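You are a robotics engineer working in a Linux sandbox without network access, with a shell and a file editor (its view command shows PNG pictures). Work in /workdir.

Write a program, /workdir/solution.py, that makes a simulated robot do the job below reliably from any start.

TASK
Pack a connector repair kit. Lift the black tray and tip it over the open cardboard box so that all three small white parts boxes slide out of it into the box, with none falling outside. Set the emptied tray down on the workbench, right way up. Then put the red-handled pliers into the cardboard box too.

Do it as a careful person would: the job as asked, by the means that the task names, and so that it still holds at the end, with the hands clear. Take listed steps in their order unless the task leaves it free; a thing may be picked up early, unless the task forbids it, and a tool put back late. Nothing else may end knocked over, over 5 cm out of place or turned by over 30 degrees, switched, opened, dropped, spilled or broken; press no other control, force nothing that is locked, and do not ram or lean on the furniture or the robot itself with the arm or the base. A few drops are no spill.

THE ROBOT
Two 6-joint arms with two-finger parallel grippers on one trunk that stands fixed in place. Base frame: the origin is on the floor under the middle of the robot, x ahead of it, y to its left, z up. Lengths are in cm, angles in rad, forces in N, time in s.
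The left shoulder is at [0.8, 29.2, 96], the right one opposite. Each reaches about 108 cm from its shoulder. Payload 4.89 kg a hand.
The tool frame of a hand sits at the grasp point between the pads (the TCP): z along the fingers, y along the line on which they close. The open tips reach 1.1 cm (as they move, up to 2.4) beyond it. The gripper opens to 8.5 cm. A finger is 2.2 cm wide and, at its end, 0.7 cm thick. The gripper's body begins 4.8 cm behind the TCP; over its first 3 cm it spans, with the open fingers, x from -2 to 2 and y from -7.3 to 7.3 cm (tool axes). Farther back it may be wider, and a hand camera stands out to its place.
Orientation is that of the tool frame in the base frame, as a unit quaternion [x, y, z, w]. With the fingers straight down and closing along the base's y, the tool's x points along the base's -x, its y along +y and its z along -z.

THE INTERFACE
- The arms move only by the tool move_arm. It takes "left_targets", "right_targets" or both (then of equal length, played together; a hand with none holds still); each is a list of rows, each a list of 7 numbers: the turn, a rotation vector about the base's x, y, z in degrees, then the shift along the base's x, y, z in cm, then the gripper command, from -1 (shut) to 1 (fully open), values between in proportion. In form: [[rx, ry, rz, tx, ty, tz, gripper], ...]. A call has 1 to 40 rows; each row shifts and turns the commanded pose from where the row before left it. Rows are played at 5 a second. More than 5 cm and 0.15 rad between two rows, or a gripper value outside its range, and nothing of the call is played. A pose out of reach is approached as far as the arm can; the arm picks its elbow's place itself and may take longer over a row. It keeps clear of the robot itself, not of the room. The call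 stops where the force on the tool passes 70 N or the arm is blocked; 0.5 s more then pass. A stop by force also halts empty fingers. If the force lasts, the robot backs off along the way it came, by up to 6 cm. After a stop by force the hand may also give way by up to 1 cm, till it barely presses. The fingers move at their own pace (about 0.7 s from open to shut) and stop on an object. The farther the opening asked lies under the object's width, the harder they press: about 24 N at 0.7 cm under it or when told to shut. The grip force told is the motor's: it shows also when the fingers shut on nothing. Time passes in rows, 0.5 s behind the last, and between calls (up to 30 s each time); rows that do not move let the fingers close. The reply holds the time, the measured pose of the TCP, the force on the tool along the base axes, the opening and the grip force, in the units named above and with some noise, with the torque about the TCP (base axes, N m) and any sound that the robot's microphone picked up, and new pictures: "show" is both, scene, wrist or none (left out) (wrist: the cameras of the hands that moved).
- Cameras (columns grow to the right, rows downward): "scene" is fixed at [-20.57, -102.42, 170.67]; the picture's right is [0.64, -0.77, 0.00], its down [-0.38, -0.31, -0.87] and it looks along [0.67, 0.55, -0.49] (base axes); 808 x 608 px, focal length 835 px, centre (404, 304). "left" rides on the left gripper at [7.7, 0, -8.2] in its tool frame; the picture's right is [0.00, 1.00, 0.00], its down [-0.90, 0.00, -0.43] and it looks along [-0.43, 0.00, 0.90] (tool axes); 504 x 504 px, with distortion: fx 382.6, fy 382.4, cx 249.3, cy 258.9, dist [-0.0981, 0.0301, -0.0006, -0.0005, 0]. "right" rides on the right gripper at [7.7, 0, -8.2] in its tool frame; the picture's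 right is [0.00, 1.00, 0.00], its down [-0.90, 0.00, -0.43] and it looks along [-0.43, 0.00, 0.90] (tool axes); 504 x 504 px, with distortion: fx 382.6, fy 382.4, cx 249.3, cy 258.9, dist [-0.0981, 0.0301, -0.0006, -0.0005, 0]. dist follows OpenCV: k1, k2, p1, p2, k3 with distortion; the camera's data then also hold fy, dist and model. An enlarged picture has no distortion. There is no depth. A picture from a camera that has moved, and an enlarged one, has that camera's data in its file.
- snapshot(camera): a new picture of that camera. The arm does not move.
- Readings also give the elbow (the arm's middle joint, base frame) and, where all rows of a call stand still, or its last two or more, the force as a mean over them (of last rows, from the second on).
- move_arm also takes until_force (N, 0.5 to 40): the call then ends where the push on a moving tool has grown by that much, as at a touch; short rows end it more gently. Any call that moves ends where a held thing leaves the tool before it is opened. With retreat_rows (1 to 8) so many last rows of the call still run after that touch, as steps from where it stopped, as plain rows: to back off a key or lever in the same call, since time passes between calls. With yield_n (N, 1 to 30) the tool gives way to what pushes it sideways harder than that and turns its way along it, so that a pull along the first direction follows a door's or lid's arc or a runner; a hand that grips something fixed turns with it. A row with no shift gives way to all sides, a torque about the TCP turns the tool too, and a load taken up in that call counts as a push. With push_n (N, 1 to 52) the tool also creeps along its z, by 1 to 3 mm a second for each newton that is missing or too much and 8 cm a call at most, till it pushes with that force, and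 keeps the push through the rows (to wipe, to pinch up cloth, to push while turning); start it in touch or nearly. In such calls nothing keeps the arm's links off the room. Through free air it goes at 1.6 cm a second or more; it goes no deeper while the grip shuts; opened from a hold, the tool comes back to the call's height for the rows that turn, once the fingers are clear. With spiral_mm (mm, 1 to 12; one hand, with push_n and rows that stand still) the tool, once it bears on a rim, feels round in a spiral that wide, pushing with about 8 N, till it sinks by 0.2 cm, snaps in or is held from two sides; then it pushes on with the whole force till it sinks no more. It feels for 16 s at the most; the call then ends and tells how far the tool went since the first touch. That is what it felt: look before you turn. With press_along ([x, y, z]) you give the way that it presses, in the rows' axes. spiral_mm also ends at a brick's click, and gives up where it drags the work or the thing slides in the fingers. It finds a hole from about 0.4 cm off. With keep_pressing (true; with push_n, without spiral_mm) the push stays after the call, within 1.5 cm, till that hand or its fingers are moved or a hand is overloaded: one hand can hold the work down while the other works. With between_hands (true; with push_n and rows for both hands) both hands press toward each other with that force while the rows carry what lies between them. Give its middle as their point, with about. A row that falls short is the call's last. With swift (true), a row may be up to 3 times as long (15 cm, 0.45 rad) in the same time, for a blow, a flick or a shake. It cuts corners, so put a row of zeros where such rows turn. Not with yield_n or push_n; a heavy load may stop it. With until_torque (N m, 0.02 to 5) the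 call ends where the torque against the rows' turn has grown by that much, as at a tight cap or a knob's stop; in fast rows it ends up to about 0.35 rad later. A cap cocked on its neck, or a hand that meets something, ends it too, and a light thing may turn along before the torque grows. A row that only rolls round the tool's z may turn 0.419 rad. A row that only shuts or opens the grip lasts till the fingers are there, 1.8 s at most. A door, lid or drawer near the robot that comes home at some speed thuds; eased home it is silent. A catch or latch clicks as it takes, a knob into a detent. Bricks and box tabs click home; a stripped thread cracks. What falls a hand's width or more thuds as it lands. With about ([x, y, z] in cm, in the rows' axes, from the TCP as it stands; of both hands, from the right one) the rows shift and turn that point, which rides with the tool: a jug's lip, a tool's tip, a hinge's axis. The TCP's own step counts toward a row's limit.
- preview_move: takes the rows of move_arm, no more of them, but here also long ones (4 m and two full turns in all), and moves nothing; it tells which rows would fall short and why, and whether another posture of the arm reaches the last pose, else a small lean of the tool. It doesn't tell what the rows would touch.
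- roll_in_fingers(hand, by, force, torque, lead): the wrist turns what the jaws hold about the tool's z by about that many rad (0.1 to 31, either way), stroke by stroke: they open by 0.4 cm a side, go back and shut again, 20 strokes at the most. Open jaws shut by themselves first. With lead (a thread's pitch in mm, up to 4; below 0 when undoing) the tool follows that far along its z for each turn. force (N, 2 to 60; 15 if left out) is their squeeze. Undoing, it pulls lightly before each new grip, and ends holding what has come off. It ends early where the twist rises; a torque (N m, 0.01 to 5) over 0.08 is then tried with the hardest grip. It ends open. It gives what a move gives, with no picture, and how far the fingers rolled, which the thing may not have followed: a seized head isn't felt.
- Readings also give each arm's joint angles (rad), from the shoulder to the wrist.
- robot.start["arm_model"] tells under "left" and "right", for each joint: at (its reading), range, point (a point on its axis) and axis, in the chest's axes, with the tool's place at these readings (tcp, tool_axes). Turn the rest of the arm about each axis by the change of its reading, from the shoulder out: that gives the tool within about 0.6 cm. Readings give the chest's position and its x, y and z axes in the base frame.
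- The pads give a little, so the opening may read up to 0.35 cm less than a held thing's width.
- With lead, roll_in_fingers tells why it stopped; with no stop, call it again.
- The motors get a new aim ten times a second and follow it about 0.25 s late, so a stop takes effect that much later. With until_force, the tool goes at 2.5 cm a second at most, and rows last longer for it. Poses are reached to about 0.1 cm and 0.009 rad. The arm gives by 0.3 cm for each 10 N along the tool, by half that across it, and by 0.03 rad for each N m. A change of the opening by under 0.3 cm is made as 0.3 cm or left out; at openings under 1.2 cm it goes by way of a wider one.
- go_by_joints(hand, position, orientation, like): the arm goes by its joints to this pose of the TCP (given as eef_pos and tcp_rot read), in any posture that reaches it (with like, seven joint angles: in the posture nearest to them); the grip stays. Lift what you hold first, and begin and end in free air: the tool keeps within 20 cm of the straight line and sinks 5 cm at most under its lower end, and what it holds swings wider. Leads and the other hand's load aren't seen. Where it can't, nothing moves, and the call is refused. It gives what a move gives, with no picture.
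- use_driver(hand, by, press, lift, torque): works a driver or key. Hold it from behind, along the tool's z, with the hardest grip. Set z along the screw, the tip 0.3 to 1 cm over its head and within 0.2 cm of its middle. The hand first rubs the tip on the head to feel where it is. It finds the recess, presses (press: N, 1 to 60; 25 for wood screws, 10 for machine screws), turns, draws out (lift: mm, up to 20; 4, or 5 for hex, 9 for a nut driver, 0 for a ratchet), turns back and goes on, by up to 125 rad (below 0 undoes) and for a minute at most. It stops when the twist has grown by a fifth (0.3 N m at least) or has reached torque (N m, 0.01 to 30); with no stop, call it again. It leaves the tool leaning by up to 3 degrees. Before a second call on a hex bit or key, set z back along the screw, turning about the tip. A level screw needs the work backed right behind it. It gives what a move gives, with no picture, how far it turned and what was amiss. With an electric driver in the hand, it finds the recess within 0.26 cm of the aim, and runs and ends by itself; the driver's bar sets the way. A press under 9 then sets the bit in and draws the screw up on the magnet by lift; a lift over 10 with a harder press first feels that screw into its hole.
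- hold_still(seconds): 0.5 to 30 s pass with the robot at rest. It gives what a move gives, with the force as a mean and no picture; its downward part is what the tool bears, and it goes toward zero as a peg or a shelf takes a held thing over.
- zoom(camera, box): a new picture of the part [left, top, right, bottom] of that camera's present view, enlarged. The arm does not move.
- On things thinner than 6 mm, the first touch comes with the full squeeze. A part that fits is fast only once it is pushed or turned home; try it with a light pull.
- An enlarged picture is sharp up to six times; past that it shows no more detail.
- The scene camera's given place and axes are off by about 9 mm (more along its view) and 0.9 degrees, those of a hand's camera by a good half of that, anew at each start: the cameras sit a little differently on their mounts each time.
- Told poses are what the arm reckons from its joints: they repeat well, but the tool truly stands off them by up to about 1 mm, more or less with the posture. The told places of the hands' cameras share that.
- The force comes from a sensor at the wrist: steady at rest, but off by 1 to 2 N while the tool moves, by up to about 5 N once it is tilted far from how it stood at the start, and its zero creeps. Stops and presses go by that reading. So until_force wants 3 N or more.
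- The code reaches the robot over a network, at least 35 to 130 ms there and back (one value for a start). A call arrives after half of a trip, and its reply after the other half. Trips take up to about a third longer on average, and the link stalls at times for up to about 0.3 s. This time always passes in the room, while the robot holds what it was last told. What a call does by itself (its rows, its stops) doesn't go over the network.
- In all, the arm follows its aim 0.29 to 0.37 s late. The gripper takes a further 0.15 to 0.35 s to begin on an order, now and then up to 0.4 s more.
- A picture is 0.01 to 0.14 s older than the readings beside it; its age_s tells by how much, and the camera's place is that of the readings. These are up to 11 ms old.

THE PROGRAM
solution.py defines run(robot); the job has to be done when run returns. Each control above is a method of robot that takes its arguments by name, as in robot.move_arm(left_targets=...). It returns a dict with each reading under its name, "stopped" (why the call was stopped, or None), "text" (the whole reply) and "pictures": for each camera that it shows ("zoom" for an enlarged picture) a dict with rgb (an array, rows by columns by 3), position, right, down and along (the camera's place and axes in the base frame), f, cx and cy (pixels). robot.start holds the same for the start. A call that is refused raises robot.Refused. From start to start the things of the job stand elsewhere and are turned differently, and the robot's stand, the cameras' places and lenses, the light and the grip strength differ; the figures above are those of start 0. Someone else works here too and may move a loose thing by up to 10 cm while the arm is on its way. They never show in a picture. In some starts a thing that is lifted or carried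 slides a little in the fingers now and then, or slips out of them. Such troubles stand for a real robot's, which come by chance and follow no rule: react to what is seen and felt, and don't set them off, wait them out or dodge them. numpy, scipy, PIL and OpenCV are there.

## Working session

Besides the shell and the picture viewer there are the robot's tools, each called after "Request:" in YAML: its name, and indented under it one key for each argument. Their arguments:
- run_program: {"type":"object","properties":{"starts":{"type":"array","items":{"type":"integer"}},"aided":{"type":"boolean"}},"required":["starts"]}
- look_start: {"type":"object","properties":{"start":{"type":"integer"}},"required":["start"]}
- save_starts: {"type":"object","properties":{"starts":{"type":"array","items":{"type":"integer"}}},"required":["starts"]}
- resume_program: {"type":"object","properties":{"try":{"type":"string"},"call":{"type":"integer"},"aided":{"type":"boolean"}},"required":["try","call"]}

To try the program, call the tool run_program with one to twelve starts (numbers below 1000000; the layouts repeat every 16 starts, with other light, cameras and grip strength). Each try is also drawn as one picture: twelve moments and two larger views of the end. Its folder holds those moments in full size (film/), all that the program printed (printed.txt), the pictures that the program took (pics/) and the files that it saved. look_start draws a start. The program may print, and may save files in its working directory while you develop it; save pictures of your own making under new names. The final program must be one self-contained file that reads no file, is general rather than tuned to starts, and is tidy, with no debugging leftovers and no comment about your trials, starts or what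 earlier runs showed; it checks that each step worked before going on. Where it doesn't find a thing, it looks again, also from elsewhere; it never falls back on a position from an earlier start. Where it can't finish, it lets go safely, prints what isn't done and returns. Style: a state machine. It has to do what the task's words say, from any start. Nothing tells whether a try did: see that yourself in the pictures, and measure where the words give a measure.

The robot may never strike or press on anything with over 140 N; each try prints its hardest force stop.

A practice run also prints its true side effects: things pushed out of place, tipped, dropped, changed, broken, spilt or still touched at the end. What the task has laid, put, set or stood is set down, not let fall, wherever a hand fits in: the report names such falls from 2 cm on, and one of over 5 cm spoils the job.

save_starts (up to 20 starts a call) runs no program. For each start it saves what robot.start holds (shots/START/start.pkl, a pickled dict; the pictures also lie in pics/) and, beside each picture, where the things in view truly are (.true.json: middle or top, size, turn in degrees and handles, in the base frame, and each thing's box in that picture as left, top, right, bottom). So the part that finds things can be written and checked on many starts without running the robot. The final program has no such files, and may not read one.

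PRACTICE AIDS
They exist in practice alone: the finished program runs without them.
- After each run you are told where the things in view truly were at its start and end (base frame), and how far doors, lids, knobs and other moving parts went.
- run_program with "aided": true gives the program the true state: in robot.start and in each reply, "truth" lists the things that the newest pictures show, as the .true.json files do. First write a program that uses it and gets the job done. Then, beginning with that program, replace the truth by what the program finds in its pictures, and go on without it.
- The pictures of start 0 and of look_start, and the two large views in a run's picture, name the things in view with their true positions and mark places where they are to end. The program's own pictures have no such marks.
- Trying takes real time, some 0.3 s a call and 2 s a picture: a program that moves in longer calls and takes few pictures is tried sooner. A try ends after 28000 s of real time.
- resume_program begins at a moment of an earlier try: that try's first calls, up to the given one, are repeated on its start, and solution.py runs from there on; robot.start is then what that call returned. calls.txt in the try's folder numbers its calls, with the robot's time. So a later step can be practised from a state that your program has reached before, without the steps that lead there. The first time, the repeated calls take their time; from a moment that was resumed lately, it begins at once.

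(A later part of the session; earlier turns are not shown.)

```bash
cd /workdir/runs; d=$(ls -d *|tail -1); cut -c1-190 $d/log.txt
```

```text
1 move<travel<look_from<rest<survey t=2.2 l [62.85, 31.57, 125.04] F[-0.3, -0.5, -0.4] T[0.07, -0.07, 0.02] w8.51 
      black tray ([82.0, 30.0, 76.5], -90.0, 0)
      open cardboard box ([83.7, -5.2, 83.0], -90.0, 0)
      pliers ([81.9, -31.7, 75.8], 74.0, 1)
      parts [([82.0, 36.5, 77.1], 0), ([82.0, 30.0, 77.1], 0), ([82.0, 23.5, 77.1], 0)]
2 look<look_from<rest<survey 
3 move<travel<look_from<rest<survey t=5.1 r [62.8, -31.52, 125.05] F[0.0, -0.1, 0.0] T[0.03, -0.01, 0.0] w8.51 
4 look<look_from<rest<survey 
5 move<travel<look_from<look_into_box<survey t=7.8 r [73.31, -10.35, 119.33] F[0.2, -0.6, 0.0] T[0.08, 0.01, 0.01] w8.51 
6 look<look_from<look_into_box<survey 
7 move<travel<look_from<look_into_box<survey t=9.4 r [76.64, -8.85, 119.51] F[-0.2, -0.7, -0.9] T[0.11, -0.05, 0.0] w8.51 
8 look<look_from<look_into_box<survey 
9 move<travel<look_from<watch_box<survey t=12.8 r [74.65, -30.64, 126.76] F[-0.1, -0.9, -0.7] T[0.2, -0.04, 0.02] w8.51 
10 look<look_from<watch_box<survey 
11 move<travel<look_from<search<grip_tray t=15.4 l [82.81, 29.09, 105.52] F[0.2, 0.8, 0.2] T[-0.11, 0.02, 0.01] w8.51 
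12 look<look_from<search<grip_tray 
13 move<travel<grip_tray t=20.7 l [89.78, 29.63, 83.44] F[0.2, 0.7, 0.4] T[-0.1, 0.0, 0.02] w8.51 
14 look<grip_tray 
15 move<grip_tray t=22.3 l [89.32, 29.29, 82.5] F[0.2, 0.5, 0.0] T[-0.06, 0.03, 0.01] w2.49 
16 feel<grip_tray t=25.3 l [89.38, 29.44, 77.8] F[-0.2, -0.2, 1.2] T[0.0, -0.02, 0.01] w2.49 STOP stopped in row 12 (left hand): the force on the tool changed by as much as was asked; the co
17 move<grip_tray t=26.4 l [89.28, 29.38, 78.08] F[0.1, 0.3, -0.3] T[-0.03, -0.01, 0.01] w2.49 
18 load<grip_tray t=27.4 l [89.28, 29.38, 78.08] F[-0.11, 0.31, -0.27] T[-0.04, -0.03, 0.0] w2.49 t=27.4 r [74.65, -30.63, 126.78] F[-1.02, -0.89, -1.46] T[0.22, -0.18, -0.04] w8.51 
19 open_to<grip<grip_tray t=29.2 l [89.28, 29.38, 78.08] F[-0.11, 0.25, -0.23] T[-0.11, -0.02, -0.03] w0.29 
20 move<grip_tray t=30.7 l [89.36, 29.4, 81.07] F[0.0, 0.6, -3.3] T[-0.09, -0.21, -0.01] w0.29 
      black tray ([82.0, 30.0, 79.4], -90.0, 1)
      parts [([82.0, 36.5, 80.0], 1), ([82.0, 30.0, 80.0], 1), ([82.0, 23.5, 80.0], 1)]
21 load<grip_tray t=31.7 l [89.4, 29.4, 81.11] F[-0.08, 0.42, -3.16] T[-0.08, -0.18, 0.0] w0.29 t=31.7 r [74.66, -30.63, 126.78] F[-0.88, -0.62, -1.16] T[0.19, -0.15, -0.03] w8.51 
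      parts [([82.1, 36.5, 80.1], 1), ([82.0, 30.0, 80.1], 1), ([82.1, 23.5, 80.1], 1)]
>> tray weighs 2.89
22 look<box_has_moved<tip_tray 
23 move<tip_tray t=37.4 l [88.25, -4.66, 108.43] F[-1.3, -1.8, -2.2] T[0.23, -0.25, 0.14] w0.29 
      black tray ([83.7, -4.1, 102.4], -90.0, 41)
      parts [([80.7, 2.3, 100.6], 41), ([80.7, -4.2, 100.6], 41), ([80.7, -10.7, 100.6], 41)]
24 move<tip_tray t=40.9 l [86.14, -4.72, 116.53] F[-2.4, -4.5, -2.1] T[0.09, 0.14, 0.55] w0.29 
      black tray ([87.4, -4.0, 109.1], -89.0, 88)
      parts [([86.6, 2.4, 105.7], 88), ([86.6, -4.1, 105.7], 88), ([86.7, -10.6, 105.7], 88)]
25 look<box_has_moved<tip_tray 
      black tray ([87.4, -4.1, 109.1], -89.0, 88)
26 move<tip_tray t=45.1 l [81.44, -4.7, 115.97] F[-2.0, -5.2, -0.3] T[-0.19, 0.36, 0.57] w0.29  HEARD thud, thud
      black tray ([85.3, -4.1, 109.5], -90.0, 108)
      open cardboard box ([83.8, -5.2, 83.0], -90.0, 0)
      parts [([82.9, 1.4, 77.3], 180), ([81.9, -5.4, 77.3], 180), ([78.9, -11.2, 77.3], 180)]
27 move<tip_tray t=47.0 l [78.72, -4.75, 118.58] F[-2.2, -5.4, -0.6] T[-0.34, 0.41, 0.51] w0.29 
      black tray ([83.8, -4.1, 113.0], -89.0, 120)
28 move<tip_tray t=51.7 l [88.25, -4.73, 108.5] F[-1.1, -1.7, -1.2] T[0.23, -0.18, 0.16] w0.29 
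      black tray ([83.6, -4.1, 102.5], -90.0, 40)
29 move<set_tray_down t=57.2 l [89.22, 29.38, 81.11] F[0.2, 0.4, -1.6] T[-0.05, -0.09, 0.01] w0.29 
      black tray ([81.9, 30.0, 79.4], -90.0, 1)
30 feel<set_tray_down t=59.7 l [89.32, 29.36, 78.1] F[0.5, 0.5, 1.3] T[-0.11, 0.02, 0.03] w0.29 STOP stopped in row 9 (left hand): the force on the tool changed by as much as was asked; the 
      black tray ([82.0, 30.0, 76.5], -90.0, 0)
>> set down at 0.01999999999999602
31 open_to<set_tray_down t=61.2 l [89.32, 29.36, 78.1] F[0.29, 0.79, 0.56] T[-0.11, 0.04, 0.02] w2.49 
32 move<set_tray_down t=62.7 l [89.32, 29.38, 84.12] F[-0.1, 0.4, -1.0] T[-0.05, -0.02, -0.01] w2.49 
33 move<look_from<check_tray t=64.6 l [88.8, 29.41, 104.0] F[-0.3, 0.6, 0.0] T[-0.09, -0.04, 0.0] w2.49 
34 move<travel<look_from<check_tray t=68.3 l [82.38, 29.41, 105.52] F[0.3, 0.4, -0.3] T[-0.05, 0.04, 0.01] w8.51 
35 look<look_from<check_tray 
>> parts in tray 0.0
36 move<travel<look_from<look_into_box<check_tray t=71.7 r [76.72, -8.83, 119.41] F[-0.2, -1.0, 0.2] T[0.15, -0.04, 0.0] w8.51 
37 look<look_from<look_into_box<check_tray 
>> in box 133.6875
38 move<travel<look_from<watch_box<check_tray t=75.3 l [74.67, 21.08, 126.79] F[0.4, 0.5, -1.6] T[-0.14, 0.03, -0.06] w8.51 
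39 look<look_from<watch_box<check_tray 
40 move<travel<look_from<search<grip_pliers t=77.7 r [80.66, -30.89, 105.45] F[-0.2, -1.0, -0.4] T[0.16, -0.02, 0.01] w8.51 
41 look<look_from<search<grip_pliers 
42 move<travel<grip_pliers t=82.6 r [80.64, -30.67, 82.0] F[-0.3, -0.7, 0.5] T[0.09, -0.05, 0.01] w8.51 
43 look<grip_pliers 
44 move<grip_pliers t=84.4 r [81.14, -31.36, 80.05] F[0.0, -0.1, 0.9] T[0.01, 0.01, 0.01] w6.59 
45 feel<grip_pliers t=86.8 r [81.04, -31.4, 76.77] F[0.3, -1.2, 2.6] T[0.16, 0.01, 0.01] w6.63 STOP stopped in row 9 (right hand): the force on the tool changed by as much as was asked; the 
46 move<grip_pliers t=87.9 r [81.01, -31.42, 77.29] F[-0.2, 0.3, 0.3] T[-0.06, -0.04, -0.01] w6.63 
47 load<grip_pliers t=89.0 l [74.69, 21.05, 126.76] F[0.33, 1.02, -1.44] T[-0.2, 0.0, -0.06] w8.51 t=89.0 r [81.02, -31.42, 77.29] F[0.01, 0.12, 0.05] T[0.0, 0.01, -0.01] w6.63 
48 open_to<grip<grip_pliers t=91.3 r [81.04, -31.43, 77.33] F[-0.07, -0.24, 1.34] T[0.06, -0.01, -0.02] w5.0 
      pliers ([81.8, -31.7, 75.8], 74.0, 1)
49 move<grip_pliers t=92.9 r [81.02, -31.44, 80.19] F[-1.1, 0.3, -3.0] T[-0.04, -0.16, -0.02] w5.0 
      pliers ([81.7, -31.7, 78.7], 74.0, 1)
50 load<grip_pliers t=93.9 l [74.69, 21.05, 126.76] F[0.41, 1.21, -1.3] T[-0.22, 0.05, -0.08] w8.51 t=93.9 r [81.03, -31.44, 80.23] F[-0.96, 0.17, -2.89] T[-0.03, -0.16, -0.02] w5.0 
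>> pliers weigh 2.94
51 look<grip_pliers 
52 look<box_has_moved<lay_pliers 
53 move<lay_pliers t=98.7 r [81.04, -3.62, 101.97] F[-0.4, -1.5, -1.7] T[0.21, -0.08, 0.0] w5.0 
      pliers ([81.8, -3.9, 100.4], 79.0, 1)
54 look<box_has_moved<lay_pliers 
55 look<lay_pliers 
56 move<lay_pliers t=100.4 r [81.05, -3.82, 96.02] F[-0.5, -1.0, -2.0] T[0.14, -0.09, 0.01] w5.0 
      pliers ([81.8, -4.0, 94.5], 78.0, 1)
57 feel<lay_pliers t=107.5 r [81.14, -3.82, 81.41] F[-0.1, -0.1, -0.7] T[0.04, -0.01, 0.01] w5.0 STOP stopped in row 32 (right hand): the force on the tool changed by as much as was asked; t
      pliers ([81.9, -4.0, 79.9], 78.0, 1)
>> touch at 4.079999999999998
58 look<lay_pliers 
59 open_to<lay_pliers t=109.1 r [81.05, -3.86, 81.41] F[0.48, -0.06, -0.37] T[0.0, 0.09, 0.0] w6.59 
      pliers ([81.9, -4.1, 79.9], 79.0, 1)
60 move<lay_pliers t=110.8 r [81.06, -3.87, 86.42] F[0.2, -0.5, -0.3] T[0.07, 0.03, 0.0] w6.59 
61 move<lay_pliers t=112.9 r [81.09, -3.73, 101.96] F[-0.1, -1.3, 0.0] T[0.16, 0.0, -0.01] w6.59 
62 move<travel<look_from<rest<check_box t=116.2 l [62.78, 31.46, 125.12] F[0.0, 0.2, 0.4] T[-0.01, -0.01, 0.0] w8.51 
63 look<look_from<rest<check_box 
64 move<travel<look_from<look_into_box<check_box t=120.0 r [76.77, -8.74, 119.48] F[0.86, -0.8, -0.51] T[0.13, 0.25, 0.01] w8.47 
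65 look<look_from<look_into_box<check_box 
>> pliers [80.56820392 -3.28951485  7.66401076] [83.12042682 -4.7094308   1.57844176]
66 move<travel<look_from<rest<check_box t=123.0 r [62.87, -31.49, 125.02] F[0.5, 0.2, 0.2] T[-0.02, 0.08, -0.01] w8.47 
67 look<look_from<rest<check_box 
>> Done.
```

View /workdir/runs/009_start1/film.png

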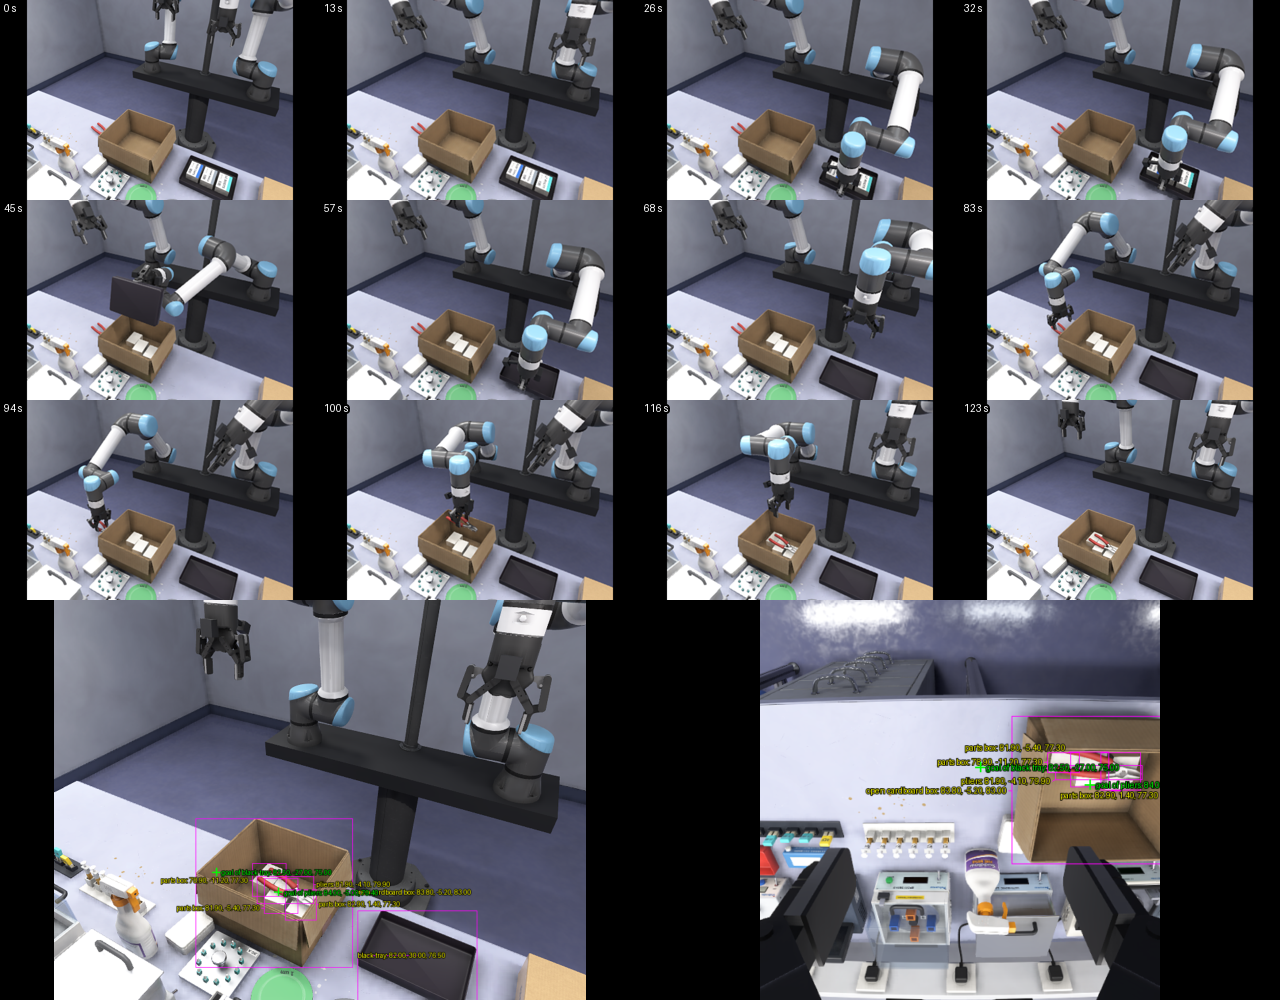

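Request:
run_program:
  starts: [0,2,3,4,5,6,7,8]
  aided: true

```text
start 0: the program ran to its end; ended at 122 s after 65 calls; force stops 0; side effects: none; picture: runs/010_start0/film.png
truly, at the start (base frame, cm): black tray middle [77.0, 30.0, 76.5], turned -90.0 degrees; open cardboard box middle [78.7, -5.2, 83.0], turned -90.0 degrees; parts box middle [77.0, 36.5, 77.1], turned 0.0 degrees; parts box middle [77.0, 30.0, 77.1], turned 0.0 degrees; parts box middle [77.0, 23.5, 77.1], turned 0.0 degrees; workbench top [77.5, -27.0, 75.0], turned -90.0 degrees; pliers middle [82.4, -56.9, 75.8], turned -135.0 degrees
truly, at the end (base frame, cm): black tray middle [76.9, 30.0, 76.5], turned -90.0 degrees; open cardboard box middle [78.8, -5.2, 83.0], turned -90.0 degrees; parts box middle [76.3, 1.2, 77.3], turned 179.0 degrees; parts box middle [75.1, -5.1, 77.3], turned -179.0 degrees; parts box middle [78.2, -12.3, 77.3], turned 173.0 degrees; workbench top [77.5, -27.0, 75.0], turned -90.0 degrees; pliers middle [75.8, -3.8, 79.9], turned -90.0 degrees
truly, parts that move: water spray bottle trigger turns from 0 (shut) to 20 (open) degrees: -0 at the start, -0 to -0 on the way, -0 at the end; ferrule polisher power switch turns from 0 (shut) to 48 (open) degrees: -0 at the start, -0 to -0 on the way, -0 at the end; temperature controller heat dial turns from 0 (shut) to 240 (open) degrees: 80 at the start, 80 to 80 on the way, 80 at the end; ferrule polisher start button slides from 0 (shut) to 3 (open) mm: -0 at the start, -0 to -0 on the way, -0 at the end; temperature controller heater switch turns from 0 (shut) to 48 (open) degrees: -0 at the start, -0 to -0 on the way, -0 at the end; temperature controller power switch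 turns from 0 (shut) to 48 (open) degrees: -0 at the start, -0 to -0 on the way, -0 at the end; ferrule polisher time dial turns from 0 (shut) to 160 (open) degrees: 0 at the start, 0 to 0 on the way, 0 at the end; polisher platen turns from 0 (shut) to 360 (open) degrees: -0 at the start, -0 to -0 on the way, -0 at the end

start 2: the program ran to its end; ended at 123 s after 65 calls; force stops 0; side effects: none; picture: runs/010_start2/film.png
truly, at the start (base frame, cm): black tray middle [77.0, 25.0, 76.5], turned -90.0 degrees; open cardboard box middle [78.7, -10.2, 83.0], turned -90.0 degrees; parts box middle [77.0, 31.5, 77.1], turned 0.0 degrees; parts box middle [77.0, 25.0, 77.1], turned 0.0 degrees; parts box middle [77.0, 18.5, 77.1], turned 0.0 degrees; workbench top [77.5, -32.0, 75.0], turned -90.0 degrees; pliers middle [81.4, -54.5, 75.8], turned 65.0 degrees
truly, at the end (base frame, cm): black tray middle [77.1, 25.0, 76.5], turned -90.0 degrees; open cardboard box middle [78.6, -10.1, 83.0], turned -90.0 degrees; parts box middle [77.7, -3.2, 77.3], turned -168.0 degrees; parts box middle [75.8, -11.3, 77.3], turned -177.0 degrees; parts box middle [75.8, -17.4, 77.3], turned 174.0 degrees; workbench top [77.5, -32.0, 75.0], turned -90.0 degrees; pliers middle [77.3, -8.9, 79.8], turned 90.0 degrees
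truly, parts that move: water spray bottle trigger turns from 0 (shut) to 20 (open) degrees: -0 at the start, -0 to -0 on the way, -0 at the end; ferrule polisher power switch turns from 0 (shut) to 48 (open) degrees: -0 at the start, -0 to -0 on the way, -0 at the end; ferrule polisher start button slides from 0 (shut) to 3 (open) mm: -0 at the start, -0 to -0 on the way, -0 at the end; temperature controller heat dial turns from 0 (shut) to 240 (open) degrees: 80 at the start, 80 to 80 on the way, 80 at the end; temperature controller heater switch turns from 0 (shut) to 48 (open) degrees: -0 at the start, -0 to -0 on the way, -0 at the end; temperature controller power switch turns from 0 (shut) to 48 (open) degrees: -0 at the start, -0 to -0 on the way, -0 at the end; ferrule polisher time dial turns from 0 (shut) to 160 (open) degrees: 0 at the start, 0 to 0 on the way, 0 at the end; polisher platen turns from 0 (shut) to 360 (open) degrees: -0 at the start, -0 to -0 on the way, -0 at the end

start 3: the program ran to its end; ended at 121 s after 67 calls; force stops 0; side effects: none; picture: runs/010_start3/film.png
truly, at the start (base frame, cm): black tray middle [77.0, 30.0, 76.5], turned -90.0 degrees; open cardboard box middle [78.7, -5.2, 83.0], turned -90.0 degrees; parts box middle [77.0, 36.5, 77.1], turned 0.0 degrees; parts box middle [77.0, 30.0, 77.1], turned 0.0 degrees; parts box middle [77.0, 23.5, 77.1], turned 0.0 degrees; workbench top [77.5, -27.0, 75.0], turned -90.0 degrees; pliers middle [68.0, -52.0, 75.8], turned 114.0 degrees
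truly, at the end (base frame, cm): black tray middle [76.8, 30.0, 76.5], turned -90.0 degrees; open cardboard box middle [78.8, -5.2, 83.0], turned -90.0 degrees; parts box middle [75.8, 1.0, 77.3], turned -180.0 degrees; parts box middle [75.7, -5.6, 77.3], turned 180.0 degrees; parts box middle [75.8, -12.1, 77.3], turned -180.0 degrees; workbench top [77.5, -27.0, 75.0], turned -90.0 degrees; pliers middle [78.1, -5.2, 79.9], turned 89.0 degrees
truly, parts that move: water spray bottle trigger turns from 0 (shut) to 20 (open) degrees: -0 at the start, -0 to -0 on the way, -0 at the end; ferrule polisher power switch turns from 0 (shut) to 48 (open) degrees: -0 at the start, -0 to -0 on the way, -0 at the end; ferrule polisher start button slides from 0 (shut) to 3 (open) mm: -0 at the start, -0 to -0 on the way, -0 at the end; temperature controller heat dial turns from 0 (shut) to 240 (open) degrees: 80 at the start, 80 to 80 on the way, 80 at the end; temperature controller heater switch turns from 0 (shut) to 48 (open) degrees: -0 at the start, -0 to -0 on the way, -0 at the end; temperature controller power switch turns from 0 (shut) to 48 (open) degrees: -0 at the start, -0 to -0 on the way, -0 at the end; ferrule polisher time dial turns from 0 (shut) to 160 (open) degrees: 0 at the start, 0 to 0 on the way, 0 at the end; polisher platen turns from 0 (shut) to 360 (open) degrees: -0 at the start, -0 to -0 on the way, -0 at the end

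start 4: the program ran to its end; ended at 127 s after 71 calls; force stops 0; side effects: none; picture: runs/010_start4/film.png
truly, at the start (base frame, cm): black tray middle [72.0, 30.0, 76.5], turned -90.0 degrees; open cardboard box middle [73.7, -5.2, 83.0], turned -90.0 degrees; parts box middle [72.0, 36.5, 77.1], turned 0.0 degrees; parts box middle [72.0, 30.0, 77.1], turned 0.0 degrees; parts box middle [72.0, 23.5, 77.1], turned 0.0 degrees; workbench top [72.5, -27.0, 75.0], turned -90.0 degrees; pliers middle [77.2, -33.8, 75.8], turned -60.0 degrees
truly, at the end (base frame, cm): black tray middle [72.2, 29.9, 76.5], turned -90.0 degrees; open cardboard box middle [74.0, -5.2, 83.0], turned -90.0 degrees; parts box middle [71.2, 2.3, 77.3], turned -177.0 degrees; parts box middle [70.4, -4.2, 77.3], turned 180.0 degrees; parts box middle [71.7, -10.7, 77.3], turned -178.0 degrees; workbench top [72.5, -27.0, 75.0], turned -90.0 degrees; pliers middle [71.6, -6.1, 79.9], turned -87.0 degrees
truly, parts that move: water spray bottle trigger turns from 0 (shut) to 20 (open) degrees: -0 at the start, -0 to -0 on the way, -0 at the end; ferrule polisher power switch turns from 0 (shut) to 48 (open) degrees: -0 at the start, -0 to -0 on the way, -0 at the end; ferrule polisher start button slides from 0 (shut) to 3 (open) mm: -0 at the start, -0 to -0 on the way, -0 at the end; temperature controller heat dial turns from 0 (shut) to 240 (open) degrees: 80 at the start, 80 to 80 on the way, 80 at the end; temperature controller heater switch turns from 0 (shut) to 48 (open) degrees: -0 at the start, -0 to -0 on the way, -0 at the end; temperature controller power switch turns from 0 (shut) to 48 (open) degrees: -0 at the start, -0 to -0 on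 the way, -0 at the end; ferrule polisher time dial turns from 0 (shut) to 160 (open) degrees: 0 at the start, 0 to 0 on the way, 0 at the end; ultrasonic bath power switch turns from 0 (shut) to 48 (open) degrees: -0 at the start, -0 to -0 on the way, -0 at the end

start 5: the program ran to its end; ended at 117 s after 65 calls; force stops 0; side effects: none; picture: runs/010_start5/film.png
truly, at the start (base frame, cm): black tray middle [77.0, 25.0, 76.5], turned -90.0 degrees; open cardboard box middle [78.7, -10.2, 83.0], turned -90.0 degrees; parts box middle [77.0, 31.5, 77.1], turned 0.0 degrees; parts box middle [77.0, 25.0, 77.1], turned 0.0 degrees; parts box middle [77.0, 18.5, 77.1], turned 0.0 degrees; workbench top [77.5, -32.0, 75.0], turned -90.0 degrees; pliers middle [85.8, -32.9, 75.8], turned 171.0 degrees
truly, at the end (base frame, cm): black tray middle [77.0, 25.0, 76.5], turned -90.0 degrees; open cardboard box middle [78.5, -10.5, 83.0], turned -90.0 degrees; parts box middle [75.7, -5.4, 77.3], turned 171.0 degrees; parts box middle [78.0, -14.2, 77.3], turned -177.0 degrees; parts box middle [76.7, -20.0, 78.8], turned 178.0 degrees; workbench top [77.5, -32.0, 75.0], turned -90.0 degrees; pliers middle [77.6, -11.0, 81.0], turned 90.0 degrees
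truly, parts that move: water spray bottle trigger turns from 0 (shut) to 20 (open) degrees: -0 at the start, -0 to -0 on the way, -0 at the end; ferrule polisher power switch turns from 0 (shut) to 48 (open) degrees: -0 at the start, -0 to -0 on the way, -0 at the end; ferrule polisher start button slides from 0 (shut) to 3 (open) mm: -0 at the start, -0 to -0 on the way, -0 at the end; temperature controller heat dial turns from 0 (shut) to 240 (open) degrees: 80 at the start, 80 to 80 on the way, 80 at the end; temperature controller heater switch turns from 0 (shut) to 48 (open) degrees: -0 at the start, -0 to -0 on the way, -0 at the end; temperature controller power switch turns from 0 (shut) to 48 (open) degrees: -0 at the start, -0 to -0 on the way, -0 at the end; ferrule polisher time dial turns from 0 (shut) to 160 (open) degrees: 0 at the start, 0 to 0 on the way, 0 at the end; polisher platen turns from 0 (shut) to 360 (open) degrees: -0 at the start, -0 to -0 on the way, -0 at the end

start 6: the program ran to its end; ended at 216 s after 121 calls; force stops 0; side effects: none; picture: runs/010_start6/film.png
truly, at the start (base frame, cm): black tray middle [72.0, 35.0, 76.5], turned -90.0 degrees; open cardboard box middle [73.7, -0.2, 83.0], turned -90.0 degrees; parts box middle [72.0, 41.5, 77.1], turned 0.0 degrees; parts box middle [72.0, 35.0, 77.1], turned 0.0 degrees; parts box middle [72.0, 28.5, 77.1], turned 0.0 degrees; workbench top [72.5, -22.0, 75.0], turned -90.0 degrees; pliers middle [72.6, -38.7, 75.8], turned -74.0 degrees
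truly, at the end (base frame, cm): black tray middle [76.3, 34.9, 76.5], turned -94.0 degrees; open cardboard box middle [73.9, -0.2, 83.0], turned -90.0 degrees; parts box middle [71.9, 7.0, 77.3], turned 179.0 degrees; parts box middle [71.7, 0.5, 77.3], turned 179.0 degrees; parts box middle [71.7, -6.1, 77.3], turned 180.0 degrees; workbench top [72.5, -22.0, 75.0], turned -90.0 degrees; pliers middle [73.8, 0.0, 79.9], turned -90.0 degrees
truly, parts that move: water spray bottle trigger turns from 0 (shut) to 20 (open) degrees: -0 at the start, -0 to -0 on the way, -0 at the end; ferrule polisher power switch turns from 0 (shut) to 48 (open) degrees: -0 at the start, -0 to -0 on the way, -0 at the end; temperature controller heat dial turns from 0 (shut) to 240 (open) degrees: 80 at the start, 80 to 80 on the way, 80 at the end; ferrule polisher start button slides from 0 (shut) to 3 (open) mm: -0 at the start, -0 to -0 on the way, -0 at the end; temperature controller heater switch turns from 0 (shut) to 48 (open) degrees: -0 at the start, -0 to -0 on the way, -0 at the end; temperature controller power switch turns from 0 (shut) to 48 (open) degrees: -0 at the start, -0 to -0 on the way, -0 at the end; ferrule polisher time dial turns from 0 (shut) to 160 (open) degrees: 0 at the start, 0 to 0 on the way, 0 at the end; polisher platen turns from 0 (shut) to 360 (open) degrees: -0 at the start, -0 to -0 on the way, -0 at the end

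start 7: the program ran to its end; ended at 112 s after 81 calls; force stops 0; side effects: black tray was dropped, not set down; picture: runs/010_start7/film.png
truly, at the start (base frame, cm): black tray middle [72.0, 30.0, 76.5], turned -90.0 degrees; open cardboard box middle [73.7, -5.2, 83.0], turned -90.0 degrees; parts box middle [72.0, 36.5, 77.1], turned 0.0 degrees; parts box middle [72.0, 30.0, 77.1], turned 0.0 degrees; parts box middle [72.0, 23.5, 77.1], turned 0.0 degrees; workbench top [72.5, -27.0, 75.0], turned -90.0 degrees; pliers middle [77.4, -34.2, 75.8], turned -177.0 degrees
truly, at the end (base frame, cm): black tray middle [80.1, 31.8, 78.9], turned -100.0 degrees; open cardboard box middle [73.7, -5.2, 83.0], turned -90.0 degrees; parts box middle [77.7, 38.0, 78.4], turned -10.0 degrees; parts box middle [76.6, 32.1, 78.4], turned -10.0 degrees; parts box middle [75.4, 25.7, 78.4], turned -10.0 degrees; pliers middle [77.4, -34.2, 75.8], turned -177.0 degrees
truly, parts that move: water spray bottle trigger turns from 0 (shut) to 20 (open) degrees: -0 at the start, -0 to -0 on the way, -0 at the end; ferrule polisher power switch turns from 0 (shut) to 48 (open) degrees: -0 at the start, -0 to -0 on the way, -0 at the end; ferrule polisher start button slides from 0 (shut) to 3 (open) mm: -0 at the start, -0 to -0 on the way, -0 at the end; temperature controller heat dial turns from 0 (shut) to 240 (open) degrees: 80 at the start, 80 to 80 on the way, 80 at the end; temperature controller heater switch turns from 0 (shut) to 48 (open) degrees: -0 at the start, -0 to -0 on the way, -0 at the end; temperature controller power switch turns from 0 (shut) to 48 (open) degrees: -0 at the start, -0 to -0 on the way, -0 at the end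; ferrule polisher time dial turns from 0 (shut) to 160 (open) degrees: 0 at the start, 0 to 0 on the way, 0 at the end; polisher platen turns from 0 (shut) to 360 (open) degrees: -0 at the start, -0 to -0 on the way, -0 at the end

start 8: the program ran to its end; ended at 41 s after 29 calls; force stops 0; side effects: black tray tipped; black tray is still touched; picture: runs/010_start8/film.png
truly, at the start (base frame, cm): black tray middle [77.0, 30.0, 76.5], turned -90.0 degrees; open cardboard box middle [78.7, -5.2, 83.0], turned -90.0 degrees; parts box middle [77.0, 36.5, 77.1], turned 0.0 degrees; parts box middle [77.0, 30.0, 77.1], turned 0.0 degrees; parts box middle [77.0, 23.5, 77.1], turned 0.0 degrees; workbench top [77.5, -27.0, 75.0], turned -90.0 degrees; pliers middle [80.6, -49.1, 75.8], turned 159.0 degrees
truly, at the end (base frame, cm): black tray middle [82.5, -7.3, 109.3], turned -91.0 degrees; open cardboard box middle [78.7, -5.2, 83.0], turned -90.0 degrees; parts box middle [81.9, -0.6, 105.9], turned -8.0 degrees; parts box middle [81.8, -7.1, 105.8], turned -8.0 degrees; parts box middle [81.6, -13.6, 105.8], turned -8.0 degrees; workbench top [77.5, -27.0, 75.0], turned -90.0 degrees; pliers middle [80.6, -49.1, 75.8], turned 159.0 degrees; water spray bottle trigger middle [103.5, -22.5, 93.0], turned to -0.0 degrees (shut 0.0, open 20.0); sponge middle [95.5, -18.8, 76.6]; water spray bottle middle [103.5, -25.5, 86.2], turned -90.0 degrees; polishing jig middle [98.5, -7.5, 76.8], turned -90.0 degrees
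truly, parts that move: water spray bottle trigger turns from 0 (shut) to 20 (open) degrees: -0 at the start, -0 to -0 on the way, -0 at the end; ferrule polisher power switch turns from 0 (shut) to 48 (open) degrees: -0 at the start, -0 to -0 on the way, -0 at the end; temperature controller heat dial turns from 0 (shut) to 240 (open) degrees: 80 at the start, 80 to 80 on the way, 80 at the end; ferrule polisher start button slides from 0 (shut) to 3 (open) mm: -0 at the start, -0 to -0 on the way, -0 at the end; temperature controller heater switch turns from 0 (shut) to 48 (open) degrees: -0 at the start, -0 to -0 on the way, -0 at the end; temperature controller power switch turns from 0 (shut) to 48 (open) degrees: -0 at the start, -0 to -0 on the way, -0 at the end; ferrule polisher time dial turns from 0 (shut) to 160 (open) degrees: 0 at the start, 0 to 0 on the way, 0 at the end; polisher platen turns from 0 (shut) to 360 (open) degrees: -0 at the start, -0 to -0 on the way, -0 at the end
```

```bash
cd /workdir/runs; cut -c1-200 010_start7/log.txt | sed -n 12,130p
```

```text
8 look<look_from<watch_box<survey 
9 move<travel<look_from<search<grip_tray t=13.6 l [72.49, 29.75, 105.35] F[-0.5, -0.2, 0.2] T[0.01, -0.07, 0.0] w8.53 
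10 look<look_from<search<grip_tray 
11 move<travel<grip_tray t=19.0 l [79.64, 29.9, 83.45] F[0.3, -0.6, -0.6] T[0.09, 0.04, 0.0] w8.53 
12 look<grip_tray 
13 move<grip_tray t=21.0 l [79.31, 30.59, 82.57] F[0.3, -0.1, 0.0] T[0.03, 0.04, -0.01] w2.52 
14 feel<grip_tray t=24.0 l [79.32, 30.62, 77.74] F[-0.2, -0.7, 0.8] T[0.1, 0.0, -0.01] w2.55 STOP stopped in row 12 (left hand): the force on the tool changed by as much as was asked; the commanded po
15 move<grip_tray t=25.1 l [79.3, 30.61, 78.03] F[0.1, -0.5, -0.4] T[0.07, 0.01, 0.0] w2.52 
16 load<grip_tray t=26.2 l [79.3, 30.61, 78.02] F[0.15, -0.55, -0.4] T[0.09, 0.02, -0.01] w2.52 t=26.2 r [66.59, -31.28, 126.87] F[0.13, 0.74, 0.44] T[-0.15, 0.03, -0.07] w8.53 
17 open_to<grip<grip_tray t=27.9 l [79.29, 30.61, 78.03] F[-0.18, -0.35, -0.27] T[0.16, -0.09, -0.06] w0.29 
      black tray ([71.9, 30.0, 76.5], -90.0, 0)
18 move<grip_tray t=29.4 l [79.33, 30.61, 81.02] F[-0.7, -0.4, -3.8] T[0.1, -0.27, -0.01] w0.29 
      black tray ([72.0, 30.0, 79.4], -90.0, 0)
      parts [([72.0, 36.5, 80.1], 0), ([72.0, 30.0, 80.1], 0), ([72.0, 23.5, 80.1], 0)]
19 load<grip_tray t=30.6 l [79.33, 30.61, 81.01] F[-0.87, -0.12, -3.68] T[0.05, -0.33, -0.01] w0.29 t=30.6 r [66.6, -31.28, 126.87] F[0.04, 0.87, 0.25] T[-0.14, 0.04, -0.04] w8.53 
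      parts [([72.0, 36.5, 80.1], 0), ([72.0, 30.0, 80.1], 0), ([72.0, 23.5, 80.0], 0)]
>> tray weighs 3.2800000000000002
20 look<box_has_moved<tip_tray 
21 move<tip_tray t=33.0 l [79.21, 30.36, 98.01] F[-0.4, -0.6, -0.8] T[0.1, -0.07, -0.01] w0.0 STOP stopped in row 8 (left hand): the held thing left the tool; the commanded pose is now the measured on
      black tray ([80.1, 31.8, 78.9], -100.0, 20)
      parts [([77.7, 38.0, 78.4], 20), ([76.6, 32.1, 78.4], 20), ([75.4, 25.7, 78.4], 20)]
>> tip_tray: the left hand lost what it held
22 move<travel<look_from<search<grip_tray t=37.3 l [72.35, 30.65, 105.56] F[0.25, -0.87, -0.69] T[0.19, 0.04, -0.02] w8.53 
23 look<look_from<search<grip_tray 
24 move<travel<look_from<search<grip_tray t=39.5 l [64.2, 30.61, 120.35] F[-0.1, -0.3, 0.0] T[0.05, -0.01, -0.01] w8.53 
25 look<look_from<search<grip_tray 
26 move<travel<look_from<search<grip_tray t=41.1 l [64.83, 31.97, 125.08] F[0.4, -0.9, -1.0] T[0.13, 0.04, 0.0] w8.53 
27 look<look_from<search<grip_tray 
28 move<travel<look_from<search<grip_tray t=43.6 l [64.87, 9.91, 125.0] F[0.4, -0.1, -0.5] T[0.01, 0.06, 0.01] w8.53 
29 look<look_from<search<grip_tray 
30 move<travel<look_from<search<grip_tray t=47.4 l [64.86, 56.06, 125.0] F[-0.2, -0.8, -0.5] T[0.11, -0.05, 0.01] w8.53 
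31 look<look_from<search<grip_tray 
>> grip_tray: tray not found
32 move<travel<look_from<search<grip_tray t=50.5 l [72.34, 30.54, 105.41] F[0.3, -0.1, 0.0] T[0.01, 0.03, 0.0] w8.53 
33 look<look_from<search<grip_tray 
34 move<travel<look_from<search<grip_tray t=52.8 l [64.21, 30.65, 120.41] F[0.1, -1.1, -0.9] T[0.15, 0.0, 0.0] w8.53 
35 look<look_from<search<grip_tray 
36 move<travel<look_from<search<grip_tray t=54.4 l [64.81, 31.97, 125.02] F[-0.5, -0.1, -0.4] T[0.03, -0.09, 0.0] w8.53 
37 look<look_from<search<grip_tray 
38 move<travel<look_from<search<grip_tray t=56.9 l [64.82, 9.92, 124.99] F[-0.1, -0.3, -0.1] T[0.05, -0.01, 0.0] w8.53 
39 look<look_from<search<grip_tray 
40 move<travel<look_from<search<grip_tray t=60.5 l [64.88, 56.11, 124.96] F[0.3, -0.7, -0.1] T[0.12, 0.04, 0.01] w8.53 
41 look<look_from<search<grip_tray 
>> grip_tray: tray not found
42 move<travel<look_from<search<grip_tray t=63.5 l [72.25, 30.57, 105.55] F[0.1, 0.2, -0.2] T[-0.02, 0.0, 0.0] w8.53 
43 look<look_from<search<grip_tray 
44 move<travel<look_from<search<grip_tray t=65.8 l [64.21, 30.61, 120.43] F[0.1, -0.3, 0.0] T[0.04, 0.02, -0.01] w8.53 
45 look<look_from<search<grip_tray 
46 move<travel<look_from<search<grip_tray t=67.4 l [64.88, 31.96, 125.03] F[0.2, 0.0, -0.4] T[0.01, 0.02, -0.01] w8.53 
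47 look<look_from<search<grip_tray 
48 move<travel<look_from<search<grip_tray t=69.8 l [64.74, 9.99, 125.01] F[-0.1, 0.2, -0.2] T[-0.01, -0.01, -0.01] w8.53 
49 look<look_from<search<grip_tray 
50 move<travel<look_from<search<grip_tray t=73.4 l [64.9, 55.99, 124.99] F[0.3, -0.1, -0.4] T[0.04, 0.03, 0.01] w8.53 
51 look<look_from<search<grip_tray 
>> grip_tray: tray not found
52 move<travel<look_from<search<grip_tray t=76.4 l [72.28, 30.57, 105.44] F[0.0, -0.1, -0.6] T[0.03, -0.01, -0.02] w8.53 
53 look<look_from<search<grip_tray 
54 move<travel<look_from<search<grip_tray t=78.6 l [64.22, 30.6, 120.44] F[0.8, -0.6, -1.1] T[0.1, 0.1, 0.0] w8.53 
55 look<look_from<search<grip_tray 
56 move<travel<look_from<search<grip_tray t=80.2 l [64.86, 31.99, 125.04] F[0.7, -0.6, -0.9] T[0.1, 0.07, 0.0] w8.53 
57 look<look_from<search<grip_tray 
58 move<travel<look_from<search<grip_tray t=82.6 l [64.77, 9.95, 125.01] F[0.0, 0.0, -0.7] T[0.01, -0.02, -0.01] w8.53 
59 look<look_from<search<grip_tray 
60 move<travel<look_from<search<grip_tray t=86.2 l [64.74, 55.99, 125.01] F[0.4, -0.4, -0.8] T[0.07, 0.02, -0.01] w8.53 
61 look<look_from<search<grip_tray 
>> grip_tray: tray not found
62 move<travel<look_from<search<grip_tray t=89.2 l [72.34, 30.54, 105.47] F[0.3, -0.3, -0.9] T[0.04, 0.04, 0.0] w8.53 
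63 look<look_from<search<grip_tray 
64 move<travel<look_from<search<grip_tray t=91.5 l [64.24, 30.71, 120.39] F[0.3, -0.5, 0.1] T[0.08, 0.05, -0.01] w8.53 
65 look<look_from<search<grip_tray 
66 move<travel<look_from<search<grip_tray t=93.1 l [64.8, 31.95, 125.08] F[0.0, -1.2, -0.6] T[0.19, -0.02, 0.02] w8.53 
67 look<look_from<search<grip_tray 
68 move<travel<look_from<search<grip_tray t=95.5 l [64.82, 9.97, 124.92] F[-0.3, -0.5, -0.7] T[0.08, -0.06, 0.01] w8.53 
69 look<look_from<search<grip_tray 
70 move<travel<look_from<search<grip_tray t=99.2 l [64.8, 55.96, 125.09] F[0.3, -1.3, 0.3] T[0.18, 0.06, 0.01] w8.53 
71 look<look_from<search<grip_tray 
>> grip_tray: tray not found
72 move<travel<look_from<search<grip_tray t=102.3 l [72.3, 30.61, 105.42] F[0.3, -0.6, -0.7] T[0.08, 0.06, -0.02] w8.53 
73 look<look_from<search<grip_tray 
74 move<travel<look_from<search<grip_tray t=104.5 l [64.21, 30.56, 120.44] F[0.5, -0.5, -0.6] T[0.07, 0.06, -0.01] w8.53 
75 look<look_from<search<grip_tray 
76 move<travel<look_from<search<grip_tray t=106.1 l [64.84, 32.02, 124.97] F[0.1, -0.6, -1.0] T[0.1, 0.0, 0.01] w8.53 
77 look<look_from<search<grip_tray 
78 move<travel<look_from<search<grip_tray t=108.7 l [64.86, 9.9, 125.03] F[0.6, 0.2, -1.1] T[-0.01, 0.05, -0.01] w8.53 
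79 look<look_from<search<grip_tray 
80 move<travel<look_from<search<grip_tray t=112.2 l [64.85, 56.03, 125.06] F[0.2, -0.4, -0.2] T[0.08, 0.03, 0.01] w8.53 
81 look<look_from<search<grip_tray 
>> grip_tray: tray not found
>> Not done: grip_tray kept failing ['the parts boxes are not all in the cardboard box', 'the emptied tray is not set down', 'the pliers are not in the cardboard box']
```

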